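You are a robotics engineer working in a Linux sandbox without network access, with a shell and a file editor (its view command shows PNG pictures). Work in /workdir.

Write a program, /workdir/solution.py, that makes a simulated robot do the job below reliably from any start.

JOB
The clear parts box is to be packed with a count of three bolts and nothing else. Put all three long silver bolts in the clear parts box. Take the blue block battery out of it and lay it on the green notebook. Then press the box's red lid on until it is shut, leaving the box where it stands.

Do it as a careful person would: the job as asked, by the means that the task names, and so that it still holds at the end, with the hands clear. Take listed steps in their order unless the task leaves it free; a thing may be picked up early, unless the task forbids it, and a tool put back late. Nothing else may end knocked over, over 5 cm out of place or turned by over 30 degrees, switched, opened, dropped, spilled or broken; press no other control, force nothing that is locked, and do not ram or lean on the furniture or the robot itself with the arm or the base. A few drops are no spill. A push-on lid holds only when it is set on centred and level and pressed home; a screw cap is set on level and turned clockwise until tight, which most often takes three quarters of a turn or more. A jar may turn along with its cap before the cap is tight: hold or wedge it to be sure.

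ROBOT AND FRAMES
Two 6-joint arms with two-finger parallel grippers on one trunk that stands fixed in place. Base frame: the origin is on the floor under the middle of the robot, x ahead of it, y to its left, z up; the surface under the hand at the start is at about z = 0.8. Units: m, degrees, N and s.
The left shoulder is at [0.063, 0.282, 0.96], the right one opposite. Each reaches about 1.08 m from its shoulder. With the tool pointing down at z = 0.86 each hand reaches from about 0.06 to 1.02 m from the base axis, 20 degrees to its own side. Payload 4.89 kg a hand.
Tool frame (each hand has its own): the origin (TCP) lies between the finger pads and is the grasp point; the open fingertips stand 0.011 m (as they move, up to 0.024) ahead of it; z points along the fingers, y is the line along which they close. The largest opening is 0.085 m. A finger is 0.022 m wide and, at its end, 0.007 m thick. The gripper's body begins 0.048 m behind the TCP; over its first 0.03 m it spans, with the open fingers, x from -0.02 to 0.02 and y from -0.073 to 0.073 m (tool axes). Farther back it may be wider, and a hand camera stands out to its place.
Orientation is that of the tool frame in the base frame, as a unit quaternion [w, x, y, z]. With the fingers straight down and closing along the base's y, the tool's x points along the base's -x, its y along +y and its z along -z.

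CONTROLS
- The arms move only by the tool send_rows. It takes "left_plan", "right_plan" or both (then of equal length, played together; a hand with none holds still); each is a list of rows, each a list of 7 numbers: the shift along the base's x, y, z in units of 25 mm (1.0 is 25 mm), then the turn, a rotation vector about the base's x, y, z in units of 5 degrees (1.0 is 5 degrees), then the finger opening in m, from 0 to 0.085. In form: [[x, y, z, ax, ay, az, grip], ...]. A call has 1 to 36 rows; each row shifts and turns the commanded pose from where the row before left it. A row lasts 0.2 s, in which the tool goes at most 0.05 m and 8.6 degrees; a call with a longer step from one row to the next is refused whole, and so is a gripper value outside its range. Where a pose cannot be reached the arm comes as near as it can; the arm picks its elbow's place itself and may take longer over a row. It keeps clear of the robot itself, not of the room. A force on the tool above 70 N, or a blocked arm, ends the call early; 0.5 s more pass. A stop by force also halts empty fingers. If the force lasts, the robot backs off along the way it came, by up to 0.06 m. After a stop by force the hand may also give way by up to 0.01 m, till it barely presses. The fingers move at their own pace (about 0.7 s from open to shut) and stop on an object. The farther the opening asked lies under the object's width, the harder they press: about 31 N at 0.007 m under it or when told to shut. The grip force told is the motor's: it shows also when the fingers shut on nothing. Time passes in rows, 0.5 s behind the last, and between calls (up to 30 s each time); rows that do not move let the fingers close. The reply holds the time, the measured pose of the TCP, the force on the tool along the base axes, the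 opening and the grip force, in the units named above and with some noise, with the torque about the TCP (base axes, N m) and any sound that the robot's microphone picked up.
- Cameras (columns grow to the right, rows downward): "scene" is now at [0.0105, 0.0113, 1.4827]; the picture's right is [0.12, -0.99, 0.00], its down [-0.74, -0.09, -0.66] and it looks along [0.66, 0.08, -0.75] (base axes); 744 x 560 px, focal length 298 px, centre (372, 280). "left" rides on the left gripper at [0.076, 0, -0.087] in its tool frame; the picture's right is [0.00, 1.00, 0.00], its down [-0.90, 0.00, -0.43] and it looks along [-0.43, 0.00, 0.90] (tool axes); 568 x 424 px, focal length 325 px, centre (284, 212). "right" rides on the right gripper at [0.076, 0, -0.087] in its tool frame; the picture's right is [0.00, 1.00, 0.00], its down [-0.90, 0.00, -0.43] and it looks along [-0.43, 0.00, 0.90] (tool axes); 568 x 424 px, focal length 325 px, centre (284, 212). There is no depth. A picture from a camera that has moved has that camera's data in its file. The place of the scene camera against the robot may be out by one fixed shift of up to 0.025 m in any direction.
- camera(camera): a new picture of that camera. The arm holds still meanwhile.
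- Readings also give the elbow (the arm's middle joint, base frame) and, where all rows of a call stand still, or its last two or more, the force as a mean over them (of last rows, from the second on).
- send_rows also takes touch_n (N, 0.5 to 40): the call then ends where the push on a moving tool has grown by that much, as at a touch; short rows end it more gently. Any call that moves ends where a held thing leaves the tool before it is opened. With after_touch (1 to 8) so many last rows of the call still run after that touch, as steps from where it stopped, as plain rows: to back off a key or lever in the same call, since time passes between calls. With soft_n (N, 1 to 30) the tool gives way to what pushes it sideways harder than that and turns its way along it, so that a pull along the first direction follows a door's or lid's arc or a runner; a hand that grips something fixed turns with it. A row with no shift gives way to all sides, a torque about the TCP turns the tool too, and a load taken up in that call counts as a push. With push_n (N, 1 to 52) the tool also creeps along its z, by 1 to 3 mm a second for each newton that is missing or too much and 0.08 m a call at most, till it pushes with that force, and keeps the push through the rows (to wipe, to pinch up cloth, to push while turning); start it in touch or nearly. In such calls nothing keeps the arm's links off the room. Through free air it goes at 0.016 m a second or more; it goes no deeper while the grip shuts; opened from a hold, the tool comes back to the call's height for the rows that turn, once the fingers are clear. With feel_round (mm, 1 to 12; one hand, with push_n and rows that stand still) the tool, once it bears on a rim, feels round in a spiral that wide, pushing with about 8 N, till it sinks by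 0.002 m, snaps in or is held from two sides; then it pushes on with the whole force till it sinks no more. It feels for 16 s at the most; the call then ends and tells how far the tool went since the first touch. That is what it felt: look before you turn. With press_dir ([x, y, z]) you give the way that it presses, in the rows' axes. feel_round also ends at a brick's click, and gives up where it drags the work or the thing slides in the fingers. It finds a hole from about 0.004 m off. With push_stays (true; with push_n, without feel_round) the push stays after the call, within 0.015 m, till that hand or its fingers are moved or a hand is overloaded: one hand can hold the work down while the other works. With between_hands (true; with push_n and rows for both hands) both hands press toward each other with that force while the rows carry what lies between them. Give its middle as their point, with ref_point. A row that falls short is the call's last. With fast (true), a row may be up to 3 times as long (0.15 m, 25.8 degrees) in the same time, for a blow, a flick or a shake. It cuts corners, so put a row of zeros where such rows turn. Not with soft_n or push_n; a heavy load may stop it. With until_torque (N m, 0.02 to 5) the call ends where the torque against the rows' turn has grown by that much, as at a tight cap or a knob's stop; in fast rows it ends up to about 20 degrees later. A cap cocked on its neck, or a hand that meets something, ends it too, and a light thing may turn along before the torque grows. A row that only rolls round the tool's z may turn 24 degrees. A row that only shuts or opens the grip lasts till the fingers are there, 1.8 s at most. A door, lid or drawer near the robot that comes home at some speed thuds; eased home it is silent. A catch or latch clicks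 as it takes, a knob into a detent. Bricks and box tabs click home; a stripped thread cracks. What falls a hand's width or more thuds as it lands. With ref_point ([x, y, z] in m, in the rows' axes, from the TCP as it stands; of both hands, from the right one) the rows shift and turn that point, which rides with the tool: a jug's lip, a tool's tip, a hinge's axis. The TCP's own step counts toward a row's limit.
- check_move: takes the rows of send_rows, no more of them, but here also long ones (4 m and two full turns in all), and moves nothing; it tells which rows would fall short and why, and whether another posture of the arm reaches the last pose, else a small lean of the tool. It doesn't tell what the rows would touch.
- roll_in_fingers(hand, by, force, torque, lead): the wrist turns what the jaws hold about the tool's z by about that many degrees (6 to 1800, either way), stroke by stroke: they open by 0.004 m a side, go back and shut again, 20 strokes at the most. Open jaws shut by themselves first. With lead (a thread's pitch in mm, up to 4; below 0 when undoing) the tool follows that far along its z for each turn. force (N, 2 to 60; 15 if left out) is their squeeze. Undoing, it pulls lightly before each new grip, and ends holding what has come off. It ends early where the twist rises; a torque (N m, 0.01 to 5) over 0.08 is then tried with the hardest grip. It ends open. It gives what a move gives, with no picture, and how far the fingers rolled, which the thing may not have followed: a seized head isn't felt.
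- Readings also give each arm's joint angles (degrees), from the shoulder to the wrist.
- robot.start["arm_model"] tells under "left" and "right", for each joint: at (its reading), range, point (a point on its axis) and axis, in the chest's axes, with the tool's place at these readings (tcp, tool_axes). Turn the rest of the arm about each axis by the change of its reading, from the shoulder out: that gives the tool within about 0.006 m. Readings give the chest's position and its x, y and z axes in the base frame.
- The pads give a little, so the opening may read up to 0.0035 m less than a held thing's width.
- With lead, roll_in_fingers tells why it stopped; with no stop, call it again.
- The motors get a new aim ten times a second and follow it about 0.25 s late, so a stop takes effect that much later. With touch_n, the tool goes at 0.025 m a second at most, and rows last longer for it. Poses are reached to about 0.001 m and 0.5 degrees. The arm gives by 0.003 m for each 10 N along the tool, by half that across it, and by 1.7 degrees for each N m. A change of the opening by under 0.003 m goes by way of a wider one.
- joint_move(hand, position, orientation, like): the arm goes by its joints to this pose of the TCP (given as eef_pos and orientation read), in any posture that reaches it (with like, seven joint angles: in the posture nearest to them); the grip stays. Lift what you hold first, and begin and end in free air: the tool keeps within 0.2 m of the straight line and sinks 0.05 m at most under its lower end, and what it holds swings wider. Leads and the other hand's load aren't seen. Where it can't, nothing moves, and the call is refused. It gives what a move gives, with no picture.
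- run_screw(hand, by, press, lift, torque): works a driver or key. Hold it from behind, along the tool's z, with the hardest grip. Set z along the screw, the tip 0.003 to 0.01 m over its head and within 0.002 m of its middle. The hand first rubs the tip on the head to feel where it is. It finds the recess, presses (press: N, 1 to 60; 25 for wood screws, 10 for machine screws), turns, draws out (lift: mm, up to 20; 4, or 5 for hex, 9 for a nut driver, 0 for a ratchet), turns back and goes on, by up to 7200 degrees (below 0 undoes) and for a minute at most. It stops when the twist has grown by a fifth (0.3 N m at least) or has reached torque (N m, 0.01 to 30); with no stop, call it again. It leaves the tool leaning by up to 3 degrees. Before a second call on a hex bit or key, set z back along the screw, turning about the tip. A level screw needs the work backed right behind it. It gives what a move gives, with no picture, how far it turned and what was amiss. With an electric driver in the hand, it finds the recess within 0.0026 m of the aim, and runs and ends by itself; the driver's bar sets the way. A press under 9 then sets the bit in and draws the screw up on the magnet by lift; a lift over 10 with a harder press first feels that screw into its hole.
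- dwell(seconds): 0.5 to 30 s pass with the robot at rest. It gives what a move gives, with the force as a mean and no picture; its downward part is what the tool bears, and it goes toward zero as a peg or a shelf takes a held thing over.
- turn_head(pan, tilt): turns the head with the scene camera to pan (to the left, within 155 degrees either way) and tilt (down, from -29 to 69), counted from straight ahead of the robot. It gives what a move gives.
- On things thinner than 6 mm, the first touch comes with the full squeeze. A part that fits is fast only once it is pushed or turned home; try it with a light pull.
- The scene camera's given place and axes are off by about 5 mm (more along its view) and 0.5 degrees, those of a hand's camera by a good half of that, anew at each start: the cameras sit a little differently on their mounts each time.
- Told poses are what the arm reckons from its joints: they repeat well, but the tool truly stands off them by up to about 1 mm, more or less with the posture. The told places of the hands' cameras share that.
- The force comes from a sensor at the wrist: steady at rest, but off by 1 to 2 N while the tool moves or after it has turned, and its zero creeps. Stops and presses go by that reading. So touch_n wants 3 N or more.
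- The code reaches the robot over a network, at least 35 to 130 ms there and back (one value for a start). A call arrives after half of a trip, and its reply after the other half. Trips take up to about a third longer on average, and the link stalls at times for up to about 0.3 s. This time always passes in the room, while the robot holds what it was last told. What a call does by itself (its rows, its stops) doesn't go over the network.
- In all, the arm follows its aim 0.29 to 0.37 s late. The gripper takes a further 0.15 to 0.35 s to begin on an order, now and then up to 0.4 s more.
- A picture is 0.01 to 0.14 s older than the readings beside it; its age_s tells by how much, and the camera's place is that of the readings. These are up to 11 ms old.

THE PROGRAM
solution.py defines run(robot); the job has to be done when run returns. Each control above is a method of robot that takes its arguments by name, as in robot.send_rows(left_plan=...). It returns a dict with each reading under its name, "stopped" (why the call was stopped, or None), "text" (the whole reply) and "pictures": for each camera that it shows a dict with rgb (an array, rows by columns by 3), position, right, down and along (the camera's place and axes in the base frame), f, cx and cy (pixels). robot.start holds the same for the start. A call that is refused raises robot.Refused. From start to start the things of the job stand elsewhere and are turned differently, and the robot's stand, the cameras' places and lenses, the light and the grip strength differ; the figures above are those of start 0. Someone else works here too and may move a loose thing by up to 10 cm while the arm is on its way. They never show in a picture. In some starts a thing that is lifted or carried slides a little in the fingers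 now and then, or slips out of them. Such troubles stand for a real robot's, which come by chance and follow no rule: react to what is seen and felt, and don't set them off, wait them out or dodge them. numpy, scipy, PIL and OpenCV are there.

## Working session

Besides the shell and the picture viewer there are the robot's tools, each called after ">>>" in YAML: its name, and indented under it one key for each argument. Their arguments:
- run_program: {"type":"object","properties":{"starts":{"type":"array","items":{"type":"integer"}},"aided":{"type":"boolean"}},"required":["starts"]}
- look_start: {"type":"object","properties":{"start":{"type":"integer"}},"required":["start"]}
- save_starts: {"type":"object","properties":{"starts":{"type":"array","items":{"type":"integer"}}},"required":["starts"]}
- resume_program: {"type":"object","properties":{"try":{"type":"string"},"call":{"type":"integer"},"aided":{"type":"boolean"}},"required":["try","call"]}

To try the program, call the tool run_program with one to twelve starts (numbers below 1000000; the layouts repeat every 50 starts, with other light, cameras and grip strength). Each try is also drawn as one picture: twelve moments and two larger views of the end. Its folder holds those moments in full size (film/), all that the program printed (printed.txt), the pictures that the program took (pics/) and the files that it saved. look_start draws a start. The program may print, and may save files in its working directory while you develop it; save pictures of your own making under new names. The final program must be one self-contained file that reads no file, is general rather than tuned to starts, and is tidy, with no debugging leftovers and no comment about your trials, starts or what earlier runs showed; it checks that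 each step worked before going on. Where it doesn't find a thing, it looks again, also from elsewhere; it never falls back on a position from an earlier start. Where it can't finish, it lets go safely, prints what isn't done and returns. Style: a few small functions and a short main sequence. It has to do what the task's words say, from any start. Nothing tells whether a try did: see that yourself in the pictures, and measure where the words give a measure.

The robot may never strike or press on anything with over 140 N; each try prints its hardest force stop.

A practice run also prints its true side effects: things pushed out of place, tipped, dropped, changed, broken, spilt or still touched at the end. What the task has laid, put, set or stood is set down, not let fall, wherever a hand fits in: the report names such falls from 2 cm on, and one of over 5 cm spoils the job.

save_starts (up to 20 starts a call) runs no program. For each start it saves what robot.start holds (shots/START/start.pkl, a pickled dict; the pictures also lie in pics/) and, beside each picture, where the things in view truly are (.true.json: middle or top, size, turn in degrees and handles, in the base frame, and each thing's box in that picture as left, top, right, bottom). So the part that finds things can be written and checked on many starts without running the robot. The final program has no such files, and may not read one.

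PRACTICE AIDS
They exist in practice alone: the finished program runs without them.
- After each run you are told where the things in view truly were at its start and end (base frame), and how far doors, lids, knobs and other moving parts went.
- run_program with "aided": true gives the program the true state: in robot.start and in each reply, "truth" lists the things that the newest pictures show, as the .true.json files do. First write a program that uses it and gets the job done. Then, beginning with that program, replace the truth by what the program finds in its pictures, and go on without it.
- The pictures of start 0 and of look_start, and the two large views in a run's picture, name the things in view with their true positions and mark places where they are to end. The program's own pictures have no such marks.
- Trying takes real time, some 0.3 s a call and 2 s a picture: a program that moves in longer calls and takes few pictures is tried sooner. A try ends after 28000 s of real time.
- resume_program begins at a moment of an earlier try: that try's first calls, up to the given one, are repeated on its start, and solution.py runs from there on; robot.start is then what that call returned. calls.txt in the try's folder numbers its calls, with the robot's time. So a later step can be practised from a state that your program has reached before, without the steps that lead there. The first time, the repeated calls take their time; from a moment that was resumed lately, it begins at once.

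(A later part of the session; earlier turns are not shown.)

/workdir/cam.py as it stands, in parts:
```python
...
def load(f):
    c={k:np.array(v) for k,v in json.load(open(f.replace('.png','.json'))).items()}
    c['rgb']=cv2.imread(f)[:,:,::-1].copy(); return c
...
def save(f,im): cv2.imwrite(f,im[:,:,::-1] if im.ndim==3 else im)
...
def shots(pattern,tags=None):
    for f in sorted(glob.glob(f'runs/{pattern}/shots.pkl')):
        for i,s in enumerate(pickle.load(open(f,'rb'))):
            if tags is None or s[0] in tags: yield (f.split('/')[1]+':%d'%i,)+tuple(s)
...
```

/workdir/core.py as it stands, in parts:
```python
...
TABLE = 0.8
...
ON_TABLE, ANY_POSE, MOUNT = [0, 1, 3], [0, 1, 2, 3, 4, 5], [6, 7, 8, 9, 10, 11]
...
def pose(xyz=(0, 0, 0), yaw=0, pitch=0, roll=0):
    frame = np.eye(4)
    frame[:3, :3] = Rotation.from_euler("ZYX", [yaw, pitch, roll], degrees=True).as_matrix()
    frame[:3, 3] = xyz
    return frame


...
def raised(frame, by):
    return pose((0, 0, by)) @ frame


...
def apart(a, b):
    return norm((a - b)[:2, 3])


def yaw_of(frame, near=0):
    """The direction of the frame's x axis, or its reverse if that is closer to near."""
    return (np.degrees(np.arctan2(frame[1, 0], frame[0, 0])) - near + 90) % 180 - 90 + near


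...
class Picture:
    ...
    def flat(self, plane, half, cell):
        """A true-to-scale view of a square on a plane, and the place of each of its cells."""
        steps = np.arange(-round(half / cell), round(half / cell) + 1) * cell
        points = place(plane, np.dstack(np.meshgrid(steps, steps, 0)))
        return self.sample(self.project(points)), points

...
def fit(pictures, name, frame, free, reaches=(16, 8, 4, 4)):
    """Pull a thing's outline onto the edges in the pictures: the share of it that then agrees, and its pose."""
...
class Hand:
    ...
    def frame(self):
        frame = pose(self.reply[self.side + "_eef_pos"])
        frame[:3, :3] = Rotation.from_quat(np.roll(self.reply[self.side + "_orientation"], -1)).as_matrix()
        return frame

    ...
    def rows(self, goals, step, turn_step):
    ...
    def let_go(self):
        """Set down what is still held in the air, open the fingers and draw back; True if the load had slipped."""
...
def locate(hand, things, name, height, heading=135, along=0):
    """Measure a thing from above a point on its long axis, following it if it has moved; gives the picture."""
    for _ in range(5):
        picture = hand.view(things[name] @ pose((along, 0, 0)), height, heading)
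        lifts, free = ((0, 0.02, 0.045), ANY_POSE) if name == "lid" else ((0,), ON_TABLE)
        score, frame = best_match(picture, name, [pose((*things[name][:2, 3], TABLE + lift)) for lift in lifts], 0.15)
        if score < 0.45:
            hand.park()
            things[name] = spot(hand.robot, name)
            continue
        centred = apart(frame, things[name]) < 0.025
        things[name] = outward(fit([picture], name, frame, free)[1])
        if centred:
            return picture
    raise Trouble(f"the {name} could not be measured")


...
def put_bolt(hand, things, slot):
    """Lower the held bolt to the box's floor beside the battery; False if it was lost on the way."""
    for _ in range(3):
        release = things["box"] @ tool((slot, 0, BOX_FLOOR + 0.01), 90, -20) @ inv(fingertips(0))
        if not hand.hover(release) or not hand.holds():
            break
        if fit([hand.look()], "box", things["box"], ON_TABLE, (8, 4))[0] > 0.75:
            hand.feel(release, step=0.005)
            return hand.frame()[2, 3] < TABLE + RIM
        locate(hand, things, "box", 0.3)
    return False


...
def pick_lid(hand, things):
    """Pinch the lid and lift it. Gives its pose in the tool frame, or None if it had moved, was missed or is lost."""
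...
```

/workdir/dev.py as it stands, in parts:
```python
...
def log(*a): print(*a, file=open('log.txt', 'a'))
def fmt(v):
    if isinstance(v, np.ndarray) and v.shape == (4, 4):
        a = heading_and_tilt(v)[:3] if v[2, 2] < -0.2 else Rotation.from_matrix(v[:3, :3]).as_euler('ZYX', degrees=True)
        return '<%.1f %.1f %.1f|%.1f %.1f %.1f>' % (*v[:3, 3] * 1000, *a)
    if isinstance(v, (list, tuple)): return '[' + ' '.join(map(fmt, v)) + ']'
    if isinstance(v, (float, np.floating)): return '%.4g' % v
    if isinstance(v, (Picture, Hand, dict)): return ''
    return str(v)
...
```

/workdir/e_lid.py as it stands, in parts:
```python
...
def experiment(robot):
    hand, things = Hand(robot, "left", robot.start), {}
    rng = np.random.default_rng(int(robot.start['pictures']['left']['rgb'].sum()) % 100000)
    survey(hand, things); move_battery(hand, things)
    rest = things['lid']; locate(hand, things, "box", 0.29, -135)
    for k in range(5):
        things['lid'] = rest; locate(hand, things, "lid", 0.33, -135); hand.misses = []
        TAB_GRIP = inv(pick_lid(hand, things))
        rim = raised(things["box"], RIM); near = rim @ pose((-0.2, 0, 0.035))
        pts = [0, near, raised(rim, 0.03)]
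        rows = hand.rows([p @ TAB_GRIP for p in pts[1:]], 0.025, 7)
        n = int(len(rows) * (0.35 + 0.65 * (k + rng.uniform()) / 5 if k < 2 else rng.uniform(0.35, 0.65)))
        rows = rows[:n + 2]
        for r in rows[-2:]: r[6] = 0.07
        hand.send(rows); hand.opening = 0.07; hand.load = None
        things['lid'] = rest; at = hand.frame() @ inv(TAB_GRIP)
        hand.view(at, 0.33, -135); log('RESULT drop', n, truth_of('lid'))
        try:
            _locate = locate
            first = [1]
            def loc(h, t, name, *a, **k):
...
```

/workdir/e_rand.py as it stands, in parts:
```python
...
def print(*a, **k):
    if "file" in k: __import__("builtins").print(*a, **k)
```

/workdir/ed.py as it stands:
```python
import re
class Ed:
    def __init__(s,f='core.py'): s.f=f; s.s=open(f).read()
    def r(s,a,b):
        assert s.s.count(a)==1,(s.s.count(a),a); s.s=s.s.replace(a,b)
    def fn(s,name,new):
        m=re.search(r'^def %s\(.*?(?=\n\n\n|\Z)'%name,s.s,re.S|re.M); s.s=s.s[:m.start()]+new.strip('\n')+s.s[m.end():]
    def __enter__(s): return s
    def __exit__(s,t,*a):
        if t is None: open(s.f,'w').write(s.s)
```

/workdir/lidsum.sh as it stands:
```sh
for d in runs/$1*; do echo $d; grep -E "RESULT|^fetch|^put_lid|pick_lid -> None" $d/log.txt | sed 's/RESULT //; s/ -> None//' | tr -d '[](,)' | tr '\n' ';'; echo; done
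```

```bash
cd /workdir && python - <<'E'
s=open('e_lid.py').read()
s=s.replace("        TAB_GRIP = inv(pick_lid(hand, things))\n","""        while (h := pick_lid(hand, things)) is None:
            hand.let_go(); locate(hand, things, "lid", 0.33, -135)
        TAB_GRIP = inv(h)
""")
open('e_lid.py','w').write(s)
s=s.replace("        rows = rows[:n + 2]","        n = [11, 10, 11, 12, 11][k]; rows = rows[:n + 2]")
open('e_lid2.py','w').write(s)
E
cat core.py dev.py e_lid2.py > solution.py
```

```text
(no output)
```

>>> run_program:
  starts: [153,200]
  aided: true

```text
start 153: the program ran to its end; ended at 572 s after 751 calls; force stops 0; side effects: none; picture: runs/061_start153/film.png
truly, at the start (base frame, m): long bolt middle [0.712, 0.001, 0.817], turned 136.0 degrees; clear parts box middle [0.976, 0.156, 0.83], turned -135.0 degrees; long bolt middle [0.784, -0.069, 0.817], turned 136.0 degrees; long bolt middle [0.768, 0.058, 0.817], turned 136.0 degrees; block battery middle [0.951, 0.131, 0.828], turned -135.0 degrees; notebook middle [0.777, -0.006, 0.806], turned -134.0 degrees; hand brush middle [0.568, -0.133, 0.818], turned -132.0 degrees; lid middle [0.689, -0.18, 0.818], turned -135.0 degrees; pliers middle [0.744, -0.291, 0.808], turned -143.0 degrees
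truly, at the end (base frame, m): clear parts box middle [0.976, 0.16, 0.83], turned -136.0 degrees; long bolt middle [0.783, -0.07, 0.816], turned 136.0 degrees; block battery middle [0.774, -0.006, 0.822], turned -170.0 degrees; notebook middle [0.777, -0.006, 0.806], turned -134.0 degrees
truly, parts that move: fan rotor turns from 0 (shut) to 360 (open) degrees: 0 at the start, 0 to 0 on the way, 0 at the end; top tool cabinet drawer slides from 0 (shut) to 315 (open) mm: 0 at the start, 0 to 0 on the way, 0 at the end; second tool cabinet drawer slides from 0 (shut) to 315 (open) mm: 0 at the start, 0 to 0 on the way, 0 at the end
The fingers missed the lid.
The fingers missed the lid.
The fingers missed the lid.

start 200: the program ran to its end; ended at 713 s after 529 calls; force stops 0; side effects: none; picture: runs/061_start200/film.png
truly, at the start (base frame, m): long bolt middle [0.63, -0.009, 0.817], turned 127.0 degrees; clear parts box middle [0.87, 0.12, 0.83], turned -135.0 degrees; long bolt middle [0.69, -0.09, 0.817], turned 127.0 degrees; long bolt middle [0.694, 0.038, 0.817], turned 127.0 degrees; block battery middle [0.845, 0.096, 0.828], turned -135.0 degrees; notebook middle [0.693, -0.027, 0.806], turned -143.0 degrees; pliers middle [0.638, -0.327, 0.808], turned -143.0 degrees; lid middle [0.583, -0.216, 0.818], turned -135.0 degrees; insulating tape middle [0.644, -0.502, 0.809], turned -135.0 degrees; hand brush middle [0.462, -0.169, 0.818], turned -132.0 degrees; black fan lead middle [0.801, -0.369, 0.802]; cross screwdriver middle [0.788, -0.18, 0.815], turned -131.0 degrees; fan rotor middle [0.912, -0.459, 0.848], turned to 0.0 degrees (shut 0.0, open 360.0); black banana plug middle [0.916, -0.259, 0.804], turned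 -135.0 degrees; test fan middle [0.912, -0.459, 0.844], turned -135.0 degrees; red fan lead middle [0.934, -0.348, 0.802]
truly, at the end (base frame, m): clear parts box middle [0.865, 0.133, 0.83], turned -136.0 degrees; block battery middle [0.689, -0.027, 0.822], turned 10.0 degrees; notebook middle [0.693, -0.027, 0.806], turned -143.0 degrees; lid middle [0.583, -0.216, 0.818], turned 45.0 degrees; hand brush middle [0.462, -0.169, 0.818], turned -132.0 degrees; pliers middle [0.638, -0.327, 0.808], turned -143.0 degrees; insulating tape middle [0.644, -0.502, 0.809], turned -135.0 degrees; black fan lead middle [0.801, -0.369, 0.802]; cross screwdriver middle [0.788, -0.18, 0.815], turned -131.0 degrees; top tool cabinet drawer middle [0.599, -0.175, 0.537], slid to 0.0 (shut 0.0, open 0.315); red fan lead middle [0.934, -0.348, 0.802]; test fan middle [0.912, -0.459, 0.844], turned -135.0 degrees
truly, parts that move: fan rotor turns from 0 (shut) to 360 (open) degrees: 0 at the start, 0 to 0 on the way, 0 at the end; top tool cabinet drawer slides from 0 (shut) to 315 (open) mm: 0 at the start, 0 to 0 on the way, 0 at the end; second tool cabinet drawer slides from 0 (shut) to 315 (open) mm: 0 at the start, 0 to 0 on the way, 0 at the end; board socket slides from 0 (shut) to 0 (open) mm: -0 at the start, -0 to -0 on the way, -0 at the end; reset button slides from 0 (shut) to 1 (open) mm: -0 at the start, -0 to -0 on the way, -0 at the end
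The lid slipped out of the fingers.
The lid slipped out of the fingers.
The fingers missed the lid.
The lid slipped out of the fingers.
```

```bash
cd /workdir && sh lidsum.sh 061
```

```text
runs/061_start153
drop 11 0.951 -0.004 0.824 -133.0 168;pick_lid;pick_lid;fetch_lid;pick_lid;fetch_lid;pick_lid;fetch_lid;pick_lid;fetch_lid;pick_lid;fetch_lid;pick_lid;fetch_lid;pick_lid;fetch_lid;pick_lid;fetch_lid;pick_lid;fetch_lid;pick_lid;fetch_lid;pick_lid;fetch_lid;pick_lid;fetch_lid;pick_lid;fetch_lid;pick_lid;fetch_lid;pick_lid;fetch_lid;pick_lid;fetch_lid;pick_lid;fetch_lid;FAIL the lid did not snap shut;
runs/061_start200
drop 11 0.752 -0.006 0.829 -130.0 10;ok 172 0.869 0.123 0.83 -135.0 0;put_lid_back;pick_lid;drop 10 0.751 -0.005 0.829 -125.0 10;ok 304 0.87 0.123 0.83 -135.0 0;put_lid_back;pick_lid;drop 11 0.741 -0.003 0.826 -134.0 5;ok 410 0.869 0.124 0.83 -135.0 0;put_lid_back;drop 12 0.779 0.019 0.852 -132.0 14;pick_lid;put_lid_back;ok 596 0.866 0.133 0.83 -136.0 0;put_lid_back;drop 11 0.587 -0.206 0.818 46.0 0;ok 686 0.865 0.133 0.83 -136.0 0;put_lid_back;
```

```bash
cd /workdir && for f in $(grep -l "The lid slipped" runs/*/printed.txt); do d=$(dirname $f); echo "== $d"; [ -f $d/log.txt ] && awk '/grip 0.0000 -> 0.0(49|5)/{h=1} h&&/move|feel/&&/gap 0.0[0-3 ]/{print; h=0; w=1} /grip 0.0[1-9]/{h=0} w&&/TRUE lid/{print; w=0}' $d/log.txt | sed -E 's/\|.*//; s/ +/ /g' | tr '\n' ';'; echo; done 2>&1 | paste - - | cut -c1-260
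```

```text
== runs/053_start62	 t228 move <585.5 -284.2 919.9; TRUE lid [0.654, -0.217, 0.818] -135.0 0;
== runs/054_start155	 t292 move <646.9 -107.1 918.3; TRUE lid [0.673, -0.13, 0.825] -150.0 17;
== runs/057_start167	 t166 move <643.7 -37.1 911.5; TRUE lid [0.719, 0.025, 0.825] -139.0 4; t261 move <548.8 -178.4 919.4;
== runs/058_start167	 t240 move <550.5 -177.6 918.5; TRUE lid [0.624, -0.104, 0.818] -136.0 0;
== runs/061_start200	 t215 move <514.1 -282.5 918.7; TRUE lid [0.581, -0.216, 0.818] -136.0 0; t348 move <512.5 -284.8 919.8; TRUE lid [0.577, -0.234, 0.818] -131.0 0; t551 move <521.5 -271.0 919.0; TRUE lid [0.582, -0.214, 0.914] 44.0 1;
```

```bash
cd /workdir && python - <<'E'
import pickle, numpy as np
from PIL import Image
S=pickle.load(open('runs/061_start153/shots.pkl','rb'))
for i,s in enumerate(S[:30]): print(i,s[0],end='; ')
i=[k for k,s in enumerate(S) if 'experiment' in s[0]][0]
Image.fromarray(np.hstack([np.uint8(S[k][1]['rgb']) for k in (i+2,i+4)])).save('tmp.png')
E
grep -A22 "RESULT drop" runs/061_start153/log.txt | cut -c1-130
```

```text
0 view<locate; 1 view<locate; 2 view<locate; 3 view<locate; 4 view<find_battery; 5 view<find_battery; 6 view<locate; 7 view<find_battery; 8 view<locate; 9 view<find_battery; 10 view<find_battery; 11 view<locate; 12 view<locate; 13 pick_lid<g; 14 carry_lid<g; 15 view<experiment; 16 view<locate; 17 view<locate; 18 view<locate; 19 pick_lid<g; 20 view<locate; 21 pick_lid<g; 22 view<locate; 23 pick_lid<g; 24 view<locate; 25 pick_lid<g; 26 view<locate; 27 pick_lid<g; 28 view<locate; 29 pick_lid<g; RESULT drop 11 [([0.951, -0.004, 0.824], -133.0, 168)]
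  t136 move <844.2 24.3 1027.0|-134.9 11.1 -10.6> err [ 0.4 -1.3  0.7] gap 0.0847 F [0. 1. 0.]  
  look #16 view<locate
fit lid -> [0.875 <948.2 -5.6 816.6|46.4 10.8 3.2>]
  t139 move <897.7 7.4 1025.3|-193.3 -3.2 -14.3> err [-1.3 -0.2 -1. ] gap 0.0847 F [ 1. -0.  0.]  
  look #17 view<locate
fit lid -> [0.9 <952.7 -9.4 816.4|47.4 9.9 -20.7>]
seated <952.7 -9.4 816.4|47.4 9.9 -20.7> -> False
  t142 move <928.1 138.1 986.2|-160.0 5.1 -14.3> err [ 0.1  0.7 -0.1] gap 0.0847 F [ 1.  0. -1.]  
  look #18 view<locate
fit box -> [0.9771 <975.9 155.0 800.0|44.5 0.0 0.0>]
choose_grip -> [<884.4 -71.2 855.0|-128.6 -11.7 -16.8> 0.068]
  t144 move <884.5 -71.9 914.6|-128.7 -11.8 -16.7> err [ 0.1 -0.7 -0.4] gap 0.0681 F [ 1.  1. -0.]  
  look #19 pick_lid<g
fit lid -> [0.531 <953.8 -8.5 816.2|47.2 9.9 -20.8>]
  t146 feel <879.9 -60.2 883.0|-128.8 -11.9 -16.7> err [0.  0.3 0.4] gap 0.0681 F [-0. -0.  0.]  
  t149 feel <883.9 -71.4 855.4|-128.4 -11.8 -17.2> err [-0.5 -0.2  0.4] gap 0.0681 F [-0. -0.  0.]  
  grip 0.0000 -> 0.0 F [ 0. -0.  0.]  
pick_lid -> None
  grip 0.0080 -> 0.0081 F [ 0. -0.  0.]  
  t157 move <883.8 -71.6 915.0|-128.4 -11.8 -17.2> err [-0.2 -0.2  0. ] gap 0.0081 F [-0.  0. -0.]  
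  t161 move <891.2 53.7 1014.5|-45.2 -14.4 -14.2> err [ 0.8  0.8 -0.1] gap 0.0847 F [-2.  1.  0.]  
      TRUE lid [0.962, -0.002, 0.824] -120.0 168
```

View /workdir/tmp.png

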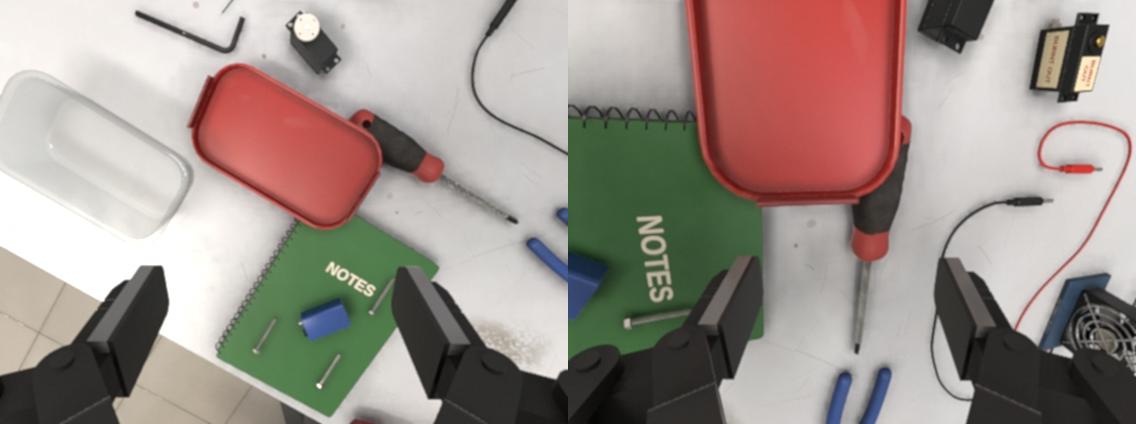

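```bash
cd /workdir && python - <<'E'
s=open('e_lid.py').read()
s=s.replace("        rows = rows[:n + 2]","        n = [10, 8, 9, 7, 10][k]; rows = rows[:n + 2]; BLOCK[:] = [1, 1]").replace("range(5)","range(3)")
s+='''
BLOCK = []
_gets = gets_at_lid
def gets_at_lid(h, t): return not BLOCK.pop() if BLOCK else _gets(h, t)
_slide = slide
def slide(h, t, point, goal, *a):
    _slide(h, t, point, goal, *a); log('RESULT slid', np.round(point * 1000), 'to', fmt(goal))
'''
open('e_lid2.py','w').write(s)
E
cat core.py dev.py e_lid2.py > solution.py
```

```text
(no output)
```

>>> run_program:
  starts: [153]
  aided: true

```text
start 153: the program ran to its end; ended at 617 s after 432 calls; force stops 0; side effects: none; picture: runs/062_start153/film.png
truly, at the start (base frame, m): long bolt middle [0.712, 0.001, 0.817], turned 136.0 degrees; clear parts box middle [0.976, 0.156, 0.83], turned -135.0 degrees; long bolt middle [0.784, -0.069, 0.817], turned 136.0 degrees; long bolt middle [0.768, 0.058, 0.817], turned 136.0 degrees; block battery middle [0.951, 0.131, 0.828], turned -135.0 degrees; notebook middle [0.777, -0.006, 0.806], turned -134.0 degrees; hand brush middle [0.568, -0.133, 0.818], turned -132.0 degrees; lid middle [0.689, -0.18, 0.818], turned -135.0 degrees; pliers middle [0.744, -0.291, 0.808], turned -143.0 degrees
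truly, at the end (base frame, m): clear parts box middle [0.974, 0.154, 0.83], turned -136.0 degrees; block battery middle [0.766, -0.018, 0.822], turned -171.0 degrees; notebook middle [0.769, -0.017, 0.806], turned -136.0 degrees; lid middle [0.689, -0.181, 0.818], turned -135.0 degrees; hand brush middle [0.568, -0.133, 0.818], turned -132.0 degrees; pliers middle [0.744, -0.291, 0.808], turned -143.0 degrees; insulating tape middle [0.75, -0.467, 0.809], turned -135.0 degrees; black fan lead middle [0.907, -0.333, 0.802]; cross screwdriver middle [0.894, -0.145, 0.815], turned -131.0 degrees; top tool cabinet drawer middle [0.705, -0.14, 0.537], slid to 0.0 (shut 0.0, open 0.315)
truly, parts that move: fan rotor turns from 0 (shut) to 360 (open) degrees: 0 at the start, 0 to 0 on the way, 0 at the end; top tool cabinet drawer slides from 0 (shut) to 315 (open) mm: 0 at the start, 0 to 0 on the way, 0 at the end; second tool cabinet drawer slides from 0 (shut) to 315 (open) mm: 0 at the start, 0 to 0 on the way, 0 at the end
The lid slipped out of the fingers.
```

```bash
cd /workdir && sh lidsum.sh 062; grep -B2 -A8 "RESULT slid" runs/062_start153/log.txt | grep -E "feel|TRUE|slid|move" | sed -E 's/\|.*> err/ err/' | cut -c1-110
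```

```text
runs/062_start153
drop 10 0.852 0.017 0.829 -126.0 10;slid 853.  17. 834. to <808.8 -32.5 808.6|51.0 4.9 6.7>;fetch_lid;pick_lid;fetch_lid;put_lid_back;fetch_lid;ok 277 0.975 0.156 0.83 -135.0 0;put_lid_back;drop 8 0.809 -0.013 0.831 -130.0 9;slid 810. -14. 836. to <777.0 -54.9 809.9|48.2 2.7 6.2>;fetch_lid;ok 395 0.975 0.156 0.83 -135.0 0;put_lid_back;drop 9 0.838 0.003 0.829 -124.0 10;slid 839.   3. 834. to <798.3 -43.4 808.2|52.6 5.1 6.3>;fetch_lid;put_lid_back;fetch_lid;pick_lid;ok 590 0.974 0.154 0.83 -136.0 0;put_lid_back;
  t151 feel <862.6 16.8 857.8 err [-0.3  0.   7.2] gap 0.0 F [-1.  0.  1.] TOUCH 
  t155 move <818.1 -32.1 860.7 err [-0.1  0.4  2.9] gap 0.0 F [1. 2. 6.]  
RESULT slid [853.  17. 834.] to <808.8 -32.5 808.6|51.0 4.9 6.7>
  t158 move <817.7 -32.1 911.9 err [ 0.   0.2 -3.1] gap 0.0081 F [ 0. -0.  0.]  
  t163 move <349.0 -551.0 1099.9 err [-1.  -1.  -0.1] gap 0.0081 F [ 0. -0. -0.]  
  t168 move <812.9 -20.5 1027.7 err [ 0.1 -1.4  1.4] gap 0.0851 F [-0.  0.  0.]  
      TRUE long bolt [0.741, -0.106, 0.802] 132.0 150
      TRUE block battery [0.774, -0.007, 0.822] -169.0 90
      TRUE lid [0.808, -0.026, 0.832] -125.0 10
  t340 feel <819.2 -14.1 860.5 err [-0.3 -0.2  8.1] gap 0.0 F [-0.  0.  1.] TOUCH 
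  t343 move <787.7 -54.0 859.2 err [ 1.3  1.  -1.3] gap 0.0 F [2. 2. 4.]  
RESULT slid [810. -14. 836.] to <777.0 -54.9 809.9|48.2 2.7 6.2>
  t346 move <786.9 -54.3 911.8 err [-0.7  0.3 -3.2] gap 0.0081 F [-0.  0. -0.]  
  t351 move <350.6 -550.7 1100.9 err [ 0.6 -0.7  0.9] gap 0.0081 F [0. 0. 0.]  
  t356 move <769.1 -49.5 1025.2 err [-1.3 -0.7 -1.1] gap 0.0847 F [ 0. -1.  1.]  
      TRUE long bolt [0.703, -0.01, 0.816] 134.0 30
      TRUE long bolt [0.76, 0.046, 0.816] 134.0 30
      TRUE block battery [0.766, -0.017, 0.822] -171.0 90
  t460 feel <848.0 1.9 857.7 err [-0.9 -0.8  7.6] gap 0.0 F [-0. -0.  2.] TOUCH 
  t463 move <808.3 -42.6 860.8 err [1.1 1.5 3.1] gap 0.0 F [2. 2. 5.]  
RESULT slid [839.   3. 834.] to <798.3 -43.4 808.2|52.6 5.1 6.3>
  t467 move <807.6 -43.2 911.4 err [-1.1 -1.  -3.6] gap 0.0081 F [ 0. -0. -0.]  
  t472 move <350.3 -548.2 1099.2 err [ 0.3  1.8 -0.8] gap 0.0081 F [-0.  1.  0.]  
  t477 move <799.1 -34.3 1027.0 err [ 0.2 -0.8  0.7] gap 0.0851 F [-0.  0. -0.]  
      TRUE block battery [0.766, -0.018, 0.822] -171.0 90
      TRUE lid [0.8, -0.036, 0.832] -124.0 10
```

```bash
cd /workdir && python - <<'E'
from ed import Ed
with Ed() as e:
    e.r('''        log("CHANGE", delivered, new_area)
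''','')
    e.r('''        kernel = cv2.fillConvexPoly(np.zeros((2 * size + 1,) * 2, np.float32), outline, 1 / cv2.arcLength(outline, True))
''','''        kernel = np.zeros((2 * size + 1, 2 * size + 1), np.float32)
        cv2.fillConvexPoly(kernel, outline, 1 / cv2.arcLength(outline, True))
''')
    e.r('''        agreement, things["lid"] = fit(pictures, "lid", pose((*things["lid"][:2, 3], TABLE), yaw_of(things["lid"])), ON_TABLE + MOUNT)
''','''        level = pose((*things["lid"][:2, 3], TABLE), yaw_of(things["lid"]))
        agreement, things["lid"] = fit(pictures, "lid", level, ON_TABLE + MOUNT)
''')
E
awk 'length>120' core.py; grep -n -iE "log\(|truth|open\(|start[0-9 ]|trial|debug" core.py; python -m pyflakes core.py 2>&1 | head; cp core.py solution.py; python -c "import solution"; wc -l solution.py
```

```text
273:    view = np.log((np.nan_to_num(view) + 15) / (white + 15)) @ np.float32([[1 / 3] * 3, [2, -2, 0], [1.2, 1.2, -2.4]]).T
584:    shade, blue = np.log(view.mean(2) + 15), picture.tint(view, "battery")
python3.13: No module named pyflakes
831 solution.py
```

>>> run_program:
  starts: [20,21,22,23,24,25,26,27,28,29]

```text
start 20: the program ran to its end; ended at 307 s after 231 calls; force stops 0; side effects: none; picture: runs/063_start20/film.png
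truly, at the start (base frame, m): clear parts box middle [0.905, 0.156, 0.83], turned -135.0 degrees; long bolt middle [0.741, 0.111, 0.817], turned -51.0 degrees; long bolt middle [0.743, -0.017, 0.817], turned -51.0 degrees; block battery middle [0.88, 0.131, 0.828], turned -135.0 degrees; notebook middle [0.741, 0.048, 0.806], turned 39.0 degrees; hand brush middle [0.498, -0.133, 0.818], turned -132.0 degrees; lid middle [0.619, -0.18, 0.818], turned -135.0 degrees; pliers middle [0.673, -0.291, 0.808], turned -143.0 degrees
truly, at the end (base frame, m): clear parts box middle [0.907, 0.155, 0.83], turned -135.0 degrees; block battery middle [0.742, 0.051, 0.822], turned 10.0 degrees; notebook middle [0.742, 0.048, 0.806], turned 39.0 degrees; lid middle [0.907, 0.155, 0.859], turned -135.0 degrees; cross screwdriver middle [0.824, -0.145, 0.815], turned -131.0 degrees; spare servo middle [0.962, -0.049, 0.821], turned -150.0 degrees; hex key middle [1.015, 0.053, 0.802], turned -125.0 degrees; hand brush middle [0.498, -0.133, 0.818], turned -132.0 degrees; spare servo middle [1.039, -0.049, 0.821], turned -110.0 degrees; pliers middle [0.673, -0.291, 0.808], turned -143.0 degrees; burnt out servo middle [1.015, -0.131, 0.82], turned -127.0 degrees; insulating tape middle [0.679, -0.467, 0.809], turned -135.0 degrees
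truly, parts that move: fan rotor turns from 0 (shut) to 360 (open) degrees: 0 at the start, 0 to 0 on the way, 0 at the end; top tool cabinet drawer slides from 0 (shut) to 315 (open) mm: 0 at the start, 0 to 0 on the way, 0 at the end; second tool cabinet drawer slides from 0 (shut) to 315 (open) mm: 0 at the start, 0 to 0 on the way, 0 at the end; board socket slides from 0 (shut) to 0 (open) mm: -0 at the start, -0 to -0 on the way, -0 at the end; reset button slides from 0 (shut) to 1 (open) mm: -0 at the start, -0 to -0 on the way, -0 at the end
The battery slipped out of the fingers.
The lid slipped out of the fingers.

start 21: the program ran to its end; ended at 271 s after 190 calls; force stops 0; side effects: none; picture: runs/063_start21/film.png
truly, at the start (base frame, m): long bolt middle [0.701, 0.03, 0.817], turned 140.0 degrees; clear parts box middle [0.905, 0.156, 0.83], turned -135.0 degrees; long bolt middle [0.778, -0.035, 0.817], turned 140.0 degrees; long bolt middle [0.753, 0.091, 0.817], turned 140.0 degrees; block battery middle [0.88, 0.131, 0.828], turned -135.0 degrees; notebook middle [0.766, 0.027, 0.806], turned -130.0 degrees; lid middle [0.619, -0.18, 0.818], turned -135.0 degrees; hand brush middle [0.498, -0.133, 0.818], turned -132.0 degrees; pliers middle [0.674, -0.291, 0.808], turned -143.0 degrees; cross screwdriver middle [0.824, -0.145, 0.815], turned -131.0 degrees
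truly, at the end (base frame, m): clear parts box middle [0.905, 0.157, 0.83], turned -135.0 degrees; block battery middle [0.764, 0.026, 0.822], turned 10.0 degrees; notebook middle [0.766, 0.027, 0.806], turned -130.0 degrees; lid middle [0.905, 0.157, 0.859], turned -135.0 degrees; cross screwdriver middle [0.824, -0.145, 0.815], turned -131.0 degrees; spare servo middle [0.962, -0.049, 0.821], turned -150.0 degrees; hex key middle [1.015, 0.053, 0.802], turned -125.0 degrees; spare servo middle [1.039, -0.049, 0.821], turned -110.0 degrees; hand brush middle [0.498, -0.133, 0.818], turned -132.0 degrees; burnt out servo middle [1.015, -0.131, 0.82], turned -127.0 degrees; pliers middle [0.674, -0.291, 0.808], turned -143.0 degrees; insulating tape middle [0.679, -0.467, 0.809], turned -135.0 degrees
truly, parts that move: fan rotor turns from 0 (shut) to 360 (open) degrees: 0 at the start, 0 to 0 on the way, 0 at the end; top tool cabinet drawer slides from 0 (shut) to 315 (open) mm: 0 at the start, 0 to 0 on the way, 0 at the end; second tool cabinet drawer slides from 0 (shut) to 315 (open) mm: 0 at the start, 0 to 0 on the way, 0 at the end; board socket slides from 0 (shut) to 0 (open) mm: -0 at the start, -0 to -0 on the way, -0 at the end

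start 22: the program ran to its end; ended at 301 s after 210 calls; force stops 0; side effects: none; picture: runs/063_start22/film.png
truly, at the start (base frame, m): long bolt middle [0.724, -0.108, 0.817], turned -129.0 degrees; clear parts box middle [0.87, 0.12, 0.83], turned -135.0 degrees; long bolt middle [0.786, -0.03, 0.817], turned -129.0 degrees; long bolt middle [0.661, -0.058, 0.817], turned -129.0 degrees; block battery middle [0.845, 0.095, 0.828], turned -135.0 degrees; notebook middle [0.725, -0.043, 0.806], turned -39.0 degrees; lid middle [0.583, -0.216, 0.818], turned -135.0 degrees; hand brush middle [0.462, -0.169, 0.818], turned -132.0 degrees; pliers middle [0.638, -0.327, 0.808], turned -143.0 degrees; cross screwdriver middle [0.788, -0.18, 0.815], turned -131.0 degrees
truly, at the end (base frame, m): clear parts box middle [0.87, 0.119, 0.83], turned -136.0 degrees; block battery middle [0.726, -0.043, 0.822], turned 10.0 degrees; notebook middle [0.725, -0.043, 0.806], turned -39.0 degrees; lid middle [0.87, 0.119, 0.859], turned -135.0 degrees; cross screwdriver middle [0.788, -0.18, 0.815], turned -131.0 degrees; spare servo middle [0.926, -0.085, 0.821], turned -150.0 degrees; hex key middle [0.979, 0.018, 0.802], turned -125.0 degrees; hand brush middle [0.462, -0.169, 0.818], turned -132.0 degrees; pliers middle [0.638, -0.327, 0.808], turned -143.0 degrees; spare servo middle [1.004, -0.085, 0.821], turned -110.0 degrees; burnt out servo middle [0.979, -0.166, 0.82], turned -127.0 degrees; insulating tape middle [0.643, -0.502, 0.809], turned -135.0 degrees; black fan lead middle [0.801, -0.369, 0.802]
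truly, parts that move: fan rotor turns from 0 (shut) to 360 (open) degrees: 0 at the start, 0 to 0 on the way, 0 at the end; top tool cabinet drawer slides from 0 (shut) to 315 (open) mm: 0 at the start, 0 to 0 on the way, 0 at the end; second tool cabinet drawer slides from 0 (shut) to 315 (open) mm: 0 at the start, 0 to 0 on the way, 0 at the end; board socket slides from 0 (shut) to 0 (open) mm: -0 at the start, -0 to -0 on the way, -0 at the end
The fingers missed the bolt.

start 23: the program ran to its end; ended at 294 s after 196 calls; force stops 0; side effects: none; picture: runs/063_start23/film.png
truly, at the start (base frame, m): long bolt middle [0.771, -0.034, 0.817], turned -58.0 degrees; clear parts box middle [0.87, 0.12, 0.83], turned -135.0 degrees; long bolt middle [0.718, 0.051, 0.817], turned -58.0 degrees; long bolt middle [0.703, -0.076, 0.817], turned -58.0 degrees; block battery middle [0.845, 0.095, 0.828], turned -135.0 degrees; notebook middle [0.71, -0.011, 0.806], turned 32.0 degrees; lid middle [0.583, -0.216, 0.818], turned -135.0 degrees; hand brush middle [0.462, -0.169, 0.818], turned -132.0 degrees; pliers middle [0.638, -0.327, 0.808], turned -143.0 degrees; cross screwdriver middle [0.788, -0.18, 0.815], turned -131.0 degrees
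truly, at the end (base frame, m): clear parts box middle [0.871, 0.122, 0.83], turned -135.0 degrees; block battery middle [0.71, -0.008, 0.822], turned 10.0 degrees; notebook middle [0.71, -0.011, 0.806], turned 32.0 degrees; lid middle [0.871, 0.122, 0.859], turned -135.0 degrees; cross screwdriver middle [0.788, -0.18, 0.815], turned -131.0 degrees; spare servo middle [0.926, -0.085, 0.821], turned -150.0 degrees; hand brush middle [0.462, -0.169, 0.818], turned -132.0 degrees; spare servo middle [1.004, -0.085, 0.821], turned -110.0 degrees; pliers middle [0.638, -0.327, 0.808], turned -143.0 degrees; burnt out servo middle [0.979, -0.166, 0.82], turned -127.0 degrees; insulating tape middle [0.643, -0.502, 0.809], turned -135.0 degrees
truly, parts that move: fan rotor turns from 0 (shut) to 360 (open) degrees: 0 at the start, 0 to 0 on the way, 0 at the end; top tool cabinet drawer slides from 0 (shut) to 315 (open) mm: 0 at the start, 0 to 0 on the way, 0 at the end; second tool cabinet drawer slides from 0 (shut) to 315 (open) mm: 0 at the start, 0 to 0 on the way, 0 at the end

start 24: the program ran to its end; ended at 290 s after 217 calls; force stops 0; side effects: none; picture: runs/063_start24/film.png
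truly, at the start (base frame, m): clear parts box middle [0.94, 0.191, 0.83], turned -135.0 degrees; long bolt middle [0.775, 0.124, 0.817], turned -59.0 degrees; long bolt middle [0.757, -0.002, 0.817], turned -59.0 degrees; block battery middle [0.916, 0.166, 0.828], turned -135.0 degrees; notebook middle [0.765, 0.062, 0.806], turned 31.0 degrees; lid middle [0.654, -0.145, 0.818], turned -135.0 degrees; hand brush middle [0.533, -0.098, 0.818], turned -132.0 degrees; pliers middle [0.709, -0.256, 0.808], turned -143.0 degrees; insulating tape middle [0.714, -0.431, 0.809], turned -135.0 degrees
truly, at the end (base frame, m): clear parts box middle [0.941, 0.192, 0.83], turned -135.0 degrees; block battery middle [0.768, 0.066, 0.822], turned 10.0 degrees; notebook middle [0.766, 0.062, 0.806], turned 31.0 degrees; lid middle [0.941, 0.192, 0.859], turned -135.0 degrees; cross screwdriver middle [0.859, -0.11, 0.815], turned -131.0 degrees; spare servo middle [0.997, -0.014, 0.821], turned -150.0 degrees; hand brush middle [0.533, -0.098, 0.818], turned -132.0 degrees; pliers middle [0.709, -0.256, 0.808], turned -143.0 degrees; spare servo middle [1.075, -0.014, 0.821], turned -110.0 degrees; burnt out servo middle [1.05, -0.095, 0.82], turned -127.0 degrees
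truly, parts that move: fan rotor turns from 0 (shut) to 360 (open) degrees: 0 at the start, 0 to 0 on the way, 0 at the end; top tool cabinet drawer slides from 0 (shut) to 315 (open) mm: 0 at the start, 0 to 0 on the way, 0 at the end; upper arm link turns from 15 (shut) to 165 (open) degrees: 42.8 at the start, 42.8 to 42.8 on the way, 42.8 at the end; second tool cabinet drawer slides from 0 (shut) to 315 (open) mm: 0 at the start, 0 to 0 on the way, 0 at the end; board socket slides from 0 (shut) to 0 (open) mm: -0 at the start, -0 to -0 on the way, -0 at the end
The lid slipped out of the fingers.

start 25: the program ran to its end; ended at 290 s after 200 calls; force stops 0; side effects: none; picture: runs/063_start25/film.png
truly, at the start (base frame, m): long bolt middle [0.705, -0.04, 0.817], turned 156.0 degrees; clear parts box middle [0.94, 0.12, 0.83], turned -135.0 degrees; long bolt middle [0.796, -0.08, 0.817], turned 156.0 degrees; long bolt middle [0.737, 0.034, 0.817], turned 156.0 degrees; block battery middle [0.916, 0.096, 0.828], turned -135.0 degrees; notebook middle [0.768, -0.024, 0.806], turned -114.0 degrees; lid middle [0.654, -0.216, 0.818], turned -135.0 degrees; hand brush middle [0.533, -0.169, 0.818], turned -132.0 degrees; pliers middle [0.709, -0.327, 0.808], turned -143.0 degrees; insulating tape middle [0.714, -0.502, 0.809], turned -135.0 degrees
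truly, at the end (base frame, m): clear parts box middle [0.941, 0.12, 0.83], turned -135.0 degrees; block battery middle [0.766, -0.025, 0.822], turned 10.0 degrees; notebook middle [0.768, -0.024, 0.806], turned -114.0 degrees; lid middle [0.941, 0.12, 0.859], turned -135.0 degrees; cross screwdriver middle [0.859, -0.18, 0.815], turned -131.0 degrees; spare servo middle [0.997, -0.085, 0.821], turned -150.0 degrees; hand brush middle [0.533, -0.169, 0.818], turned -132.0 degrees; hex key middle [1.05, 0.018, 0.802], turned -125.0 degrees; pliers middle [0.709, -0.327, 0.808], turned -143.0 degrees; spare servo middle [1.075, -0.085, 0.821], turned -110.0 degrees; burnt out servo middle [1.05, -0.166, 0.82], turned -127.0 degrees
truly, parts that move: fan rotor turns from 0 (shut) to 360 (open) degrees: 0 at the start, 0 to 0 on the way, 0 at the end; top tool cabinet drawer slides from 0 (shut) to 315 (open) mm: 0 at the start, 0 to 0 on the way, 0 at the end; second tool cabinet drawer slides from 0 (shut) to 315 (open) mm: 0 at the start, 0 to 0 on the way, 0 at the end

start 26: the program ran to its end; ended at 352 s after 224 calls; force stops 0; side effects: none; picture: runs/063_start26/film.png
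truly, at the start (base frame, m): long bolt middle [0.674, 0.011, 0.817], turned -141.0 degrees; clear parts box middle [0.87, 0.191, 0.83], turned -135.0 degrees; long bolt middle [0.751, 0.074, 0.817], turned -141.0 degrees; long bolt middle [0.623, 0.072, 0.817], turned -141.0 degrees; block battery middle [0.845, 0.166, 0.828], turned -135.0 degrees; notebook middle [0.688, 0.074, 0.806], turned -51.0 degrees; lid middle [0.583, -0.145, 0.818], turned -135.0 degrees; hand brush middle [0.462, -0.098, 0.818], turned -132.0 degrees; pliers middle [0.638, -0.256, 0.808], turned -143.0 degrees; cross screwdriver middle [0.788, -0.11, 0.815], turned -131.0 degrees; insulating tape middle [0.643, -0.431, 0.809], turned -135.0 degrees
truly, at the end (base frame, m): clear parts box middle [0.869, 0.191, 0.83], turned -135.0 degrees; block battery middle [0.688, 0.075, 0.822], turned -170.0 degrees; notebook middle [0.688, 0.074, 0.806], turned -50.0 degrees; lid middle [0.869, 0.191, 0.859], turned -135.0 degrees; cross screwdriver middle [0.788, -0.11, 0.815], turned -131.0 degrees; spare servo middle [0.926, -0.014, 0.821], turned -150.0 degrees; hand brush middle [0.462, -0.098, 0.818], turned -132.0 degrees; pliers middle [0.638, -0.256, 0.808], turned -143.0 degrees; spare servo middle [1.004, -0.014, 0.821], turned -110.0 degrees; insulating tape middle [0.643, -0.431, 0.809], turned -135.0 degrees; burnt out servo middle [0.979, -0.095, 0.82], turned -127.0 degrees
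truly, parts that move: fan rotor turns from 0 (shut) to 360 (open) degrees: 0 at the start, 0 to 0 on the way, 0 at the end; top tool cabinet drawer slides from 0 (shut) to 315 (open) mm: 0 at the start, 0 to 0 on the way, 0 at the end; second tool cabinet drawer slides from 0 (shut) to 315 (open) mm: 0 at the start, 0 to 0 on the way, 0 at the end; board socket slides from 0 (shut) to 0 (open) mm: -0 at the start, -0 to -0 on the way, -0 at the end
The fingers missed the bolt.
The battery slipped out of the fingers.

start 27: the program ran to its end; ended at 282 s after 210 calls; force stops 0; side effects: none; picture: runs/063_start27/film.png
truly, at the start (base frame, m): long bolt middle [0.723, 0.011, 0.817], turned 129.0 degrees; clear parts box middle [0.94, 0.12, 0.83], turned -135.0 degrees; long bolt middle [0.785, -0.067, 0.817], turned 129.0 degrees; long bolt middle [0.785, 0.061, 0.817], turned 129.0 degrees; block battery middle [0.916, 0.095, 0.828], turned -135.0 degrees; notebook middle [0.786, -0.004, 0.806], turned -141.0 degrees; hand brush middle [0.533, -0.169, 0.818], turned -132.0 degrees; lid middle [0.654, -0.216, 0.818], turned -135.0 degrees; pliers middle [0.709, -0.327, 0.808], turned -143.0 degrees
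truly, at the end (base frame, m): clear parts box middle [0.941, 0.121, 0.83], turned -135.0 degrees; block battery middle [0.784, -0.004, 0.822], turned 10.0 degrees; notebook middle [0.787, -0.004, 0.806], turned -141.0 degrees; lid middle [0.941, 0.121, 0.859], turned -135.0 degrees; cross screwdriver middle [0.859, -0.18, 0.815], turned -131.0 degrees; spare servo middle [0.997, -0.085, 0.821], turned -150.0 degrees; hex key middle [1.05, 0.018, 0.802], turned -125.0 degrees; hand brush middle [0.533, -0.169, 0.818], turned -132.0 degrees; spare servo middle [1.075, -0.085, 0.821], turned -110.0 degrees; pliers middle [0.709, -0.327, 0.808], turned -143.0 degrees; burnt out servo middle [1.05, -0.166, 0.82], turned -127.0 degrees
truly, parts that move: fan rotor turns from 0 (shut) to 360 (open) degrees: 0 at the start, 0 to 0 on the way, 0 at the end; top tool cabinet drawer slides from 0 (shut) to 315 (open) mm: 0 at the start, 0 to 0 on the way, 0 at the end; second tool cabinet drawer slides from 0 (shut) to 315 (open) mm: 0 at the start, 0 to 0 on the way, 0 at the end

start 28: the program ran to its end; ended at 292 s after 194 calls; force stops 0; side effects: none; picture: runs/063_start28/film.png
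truly, at the start (base frame, m): clear parts box middle [0.905, 0.226, 0.83], turned -135.0 degrees; long bolt middle [0.75, 0.179, 0.817], turned -51.0 degrees; long bolt middle [0.751, 0.051, 0.817], turned -51.0 degrees; block battery middle [0.88, 0.202, 0.828], turned -135.0 degrees; notebook middle [0.75, 0.116, 0.806], turned 39.0 degrees; lid middle [0.619, -0.109, 0.818], turned -135.0 degrees; hand brush middle [0.498, -0.062, 0.818], turned -132.0 degrees; pliers middle [0.674, -0.221, 0.808], turned -143.0 degrees; insulating tape middle [0.679, -0.396, 0.809], turned -135.0 degrees; cross screwdriver middle [0.824, -0.074, 0.815], turned -131.0 degrees
truly, at the end (base frame, m): clear parts box middle [0.905, 0.226, 0.83], turned -135.0 degrees; block battery middle [0.751, 0.121, 0.822], turned -170.0 degrees; notebook middle [0.75, 0.116, 0.806], turned 39.0 degrees; lid middle [0.905, 0.226, 0.859], turned -135.0 degrees; cross screwdriver middle [0.824, -0.074, 0.815], turned -131.0 degrees; spare servo middle [0.962, 0.021, 0.821], turned -150.0 degrees; hex key middle [1.015, 0.124, 0.802], turned -125.0 degrees; hand brush middle [0.498, -0.062, 0.818], turned -132.0 degrees; spare servo middle [1.039, 0.021, 0.821], turned -110.0 degrees; burnt out servo middle [1.015, -0.06, 0.82], turned -127.0 degrees; pliers middle [0.674, -0.221, 0.808], turned -143.0 degrees
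truly, parts that move: fan rotor turns from 0 (shut) to 360 (open) degrees: 0 at the start, 0 to 0 on the way, 0 at the end; top tool cabinet drawer slides from 0 (shut) to 315 (open) mm: 0 at the start, 0 to 0 on the way, 0 at the end; upper arm link turns from 15 (shut) to 165 (open) degrees: 42.8 at the start, 42.8 to 42.8 on the way, 42.8 at the end; second tool cabinet drawer slides from 0 (shut) to 315 (open) mm: 0 at the start, 0 to 0 on the way, 0 at the end

start 29: the program ran to its end; ended at 275 s after 191 calls; force stops 0; side effects: none; picture: runs/063_start29/film.png
truly, at the start (base frame, m): long bolt middle [0.65, 0.061, 0.817], turned 135.0 degrees; clear parts box middle [0.94, 0.191, 0.83], turned -135.0 degrees; long bolt middle [0.721, -0.01, 0.817], turned 135.0 degrees; long bolt middle [0.706, 0.118, 0.817], turned 135.0 degrees; block battery middle [0.916, 0.166, 0.828], turned -135.0 degrees; notebook middle [0.715, 0.053, 0.806], turned -135.0 degrees; hand brush middle [0.533, -0.098, 0.818], turned -132.0 degrees; lid middle [0.654, -0.145, 0.818], turned -135.0 degrees; pliers middle [0.709, -0.256, 0.808], turned -143.0 degrees
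truly, at the end (base frame, m): clear parts box middle [0.941, 0.192, 0.83], turned -135.0 degrees; block battery middle [0.712, 0.051, 0.822], turned -170.0 degrees; notebook middle [0.715, 0.053, 0.806], turned -135.0 degrees; lid middle [0.941, 0.192, 0.859], turned -135.0 degrees; hand brush middle [0.533, -0.098, 0.818], turned -132.0 degrees; cross screwdriver middle [0.859, -0.11, 0.815], turned -131.0 degrees; spare servo middle [0.997, -0.014, 0.821], turned -150.0 degrees; pliers middle [0.709, -0.256, 0.808], turned -143.0 degrees
truly, parts that move: fan rotor turns from 0 (shut) to 360 (open) degrees: 0 at the start, 0 to 0 on the way, 0 at the end; top tool cabinet drawer slides from 0 (shut) to 315 (open) mm: 0 at the start, 0 to 0 on the way, 0 at the end; upper arm link turns from 15 (shut) to 165 (open) degrees: 42.8 at the start, 42.8 to 42.8 on the way, 42.8 at the end; second tool cabinet drawer slides from 0 (shut) to 315 (open) mm: 0 at the start, 0 to 0 on the way, 0 at the end; board socket slides from 0 (shut) to 0 (open) mm: -0 at the start, -0 to -0 on the way, -0 at the end
```

```bash
cd /workdir && ls runs/063_start20/pics | head -8; ls runs/063_start20/pics | wc -l; cat runs/063_start20/pics/$(ls runs/063_start20/pics | grep json | sed -n 6p) | head -c 700; echo; tail -5 runs/063_start20/calls.txt | cut -c1-250; grep -c -i snap runs/063_start2*/calls.txt
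```

```text
000_left.json
000_left.png
000_right.json
000_right.png
000_scene.json
000_scene.png
005_scene.json
005_scene.png
102
{"position": [0.0187, -0.0, 1.4942], "right": [-0.0004, -1.0, 0.0], "down": [-0.6698, 0.0002, -0.7426], "along": [0.7426, -0.0003, -0.6698], "f": 358.4, "cx": 372.0, "cy": 280.0, "age_s": 0.134}
227 303.6 s check_move
228 304.6 s send_rows
229 304.6 s camera
230 305.9 s send_rows
231 307.0 s send_rows
runs/063_start20/calls.txt:0
runs/063_start21/calls.txt:0
runs/063_start22/calls.txt:0
runs/063_start23/calls.txt:0
runs/063_start24/calls.txt:0
runs/063_start25/calls.txt:0
runs/063_start26/calls.txt:0
runs/063_start27/calls.txt:0
runs/063_start28/calls.txt:0
runs/063_start29/calls.txt:0
```

```bash
cd /workdir && cat > boxpics.py <<'E'
import sys, glob, json, numpy as np, cv2
from PIL import Image
import core as c
tiles=[]
for arg in sys.argv[1:]:
    d,x,y=arg.split(','); box=c.pose((float(x),float(y),0.8),45); best=None
    for f in sorted(glob.glob('runs/'+d+'/pics/*_left.png')):
        s=json.load(open(f[:-3]+'json')); s['rgb']=np.array(Image.open(f).convert('RGB')); p=c.Picture(s)
        if c.apart(p.frame,box)>0.075 or p.frame[2,3]<1.03: continue
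        v=np.nan_to_num(p.flat(c.raised(box,0.007),0.085,0.0005)[0][70:-70])
        if np.median(v[...,0]-v[...,1])<30: best=v,f
    t=np.ascontiguousarray(np.uint8(best[0])); cv2.putText(t,d[4:]+' '+best[1][-12:-9],(4,14),0,0.5,(200,0,0),1); tiles.append(t)
while len(tiles)%4: tiles.append(tiles[0]*0)
Image.fromarray(np.vstack([np.hstack(tiles[i:i+4]) for i in range(0,len(tiles),4)])).save('tmp.png')
E
python boxpics.py 063_start20,.905,.156 063_start21,.905,.156 063_start22,.87,.12 063_start23,.87,.12 063_start24,.94,.191 063_start25,.94,.12 063_start26,.87,.191 063_start27,.94,.12 063_start28,.905,.226 063_start29,.94,.191
```

```text
(no output)
```

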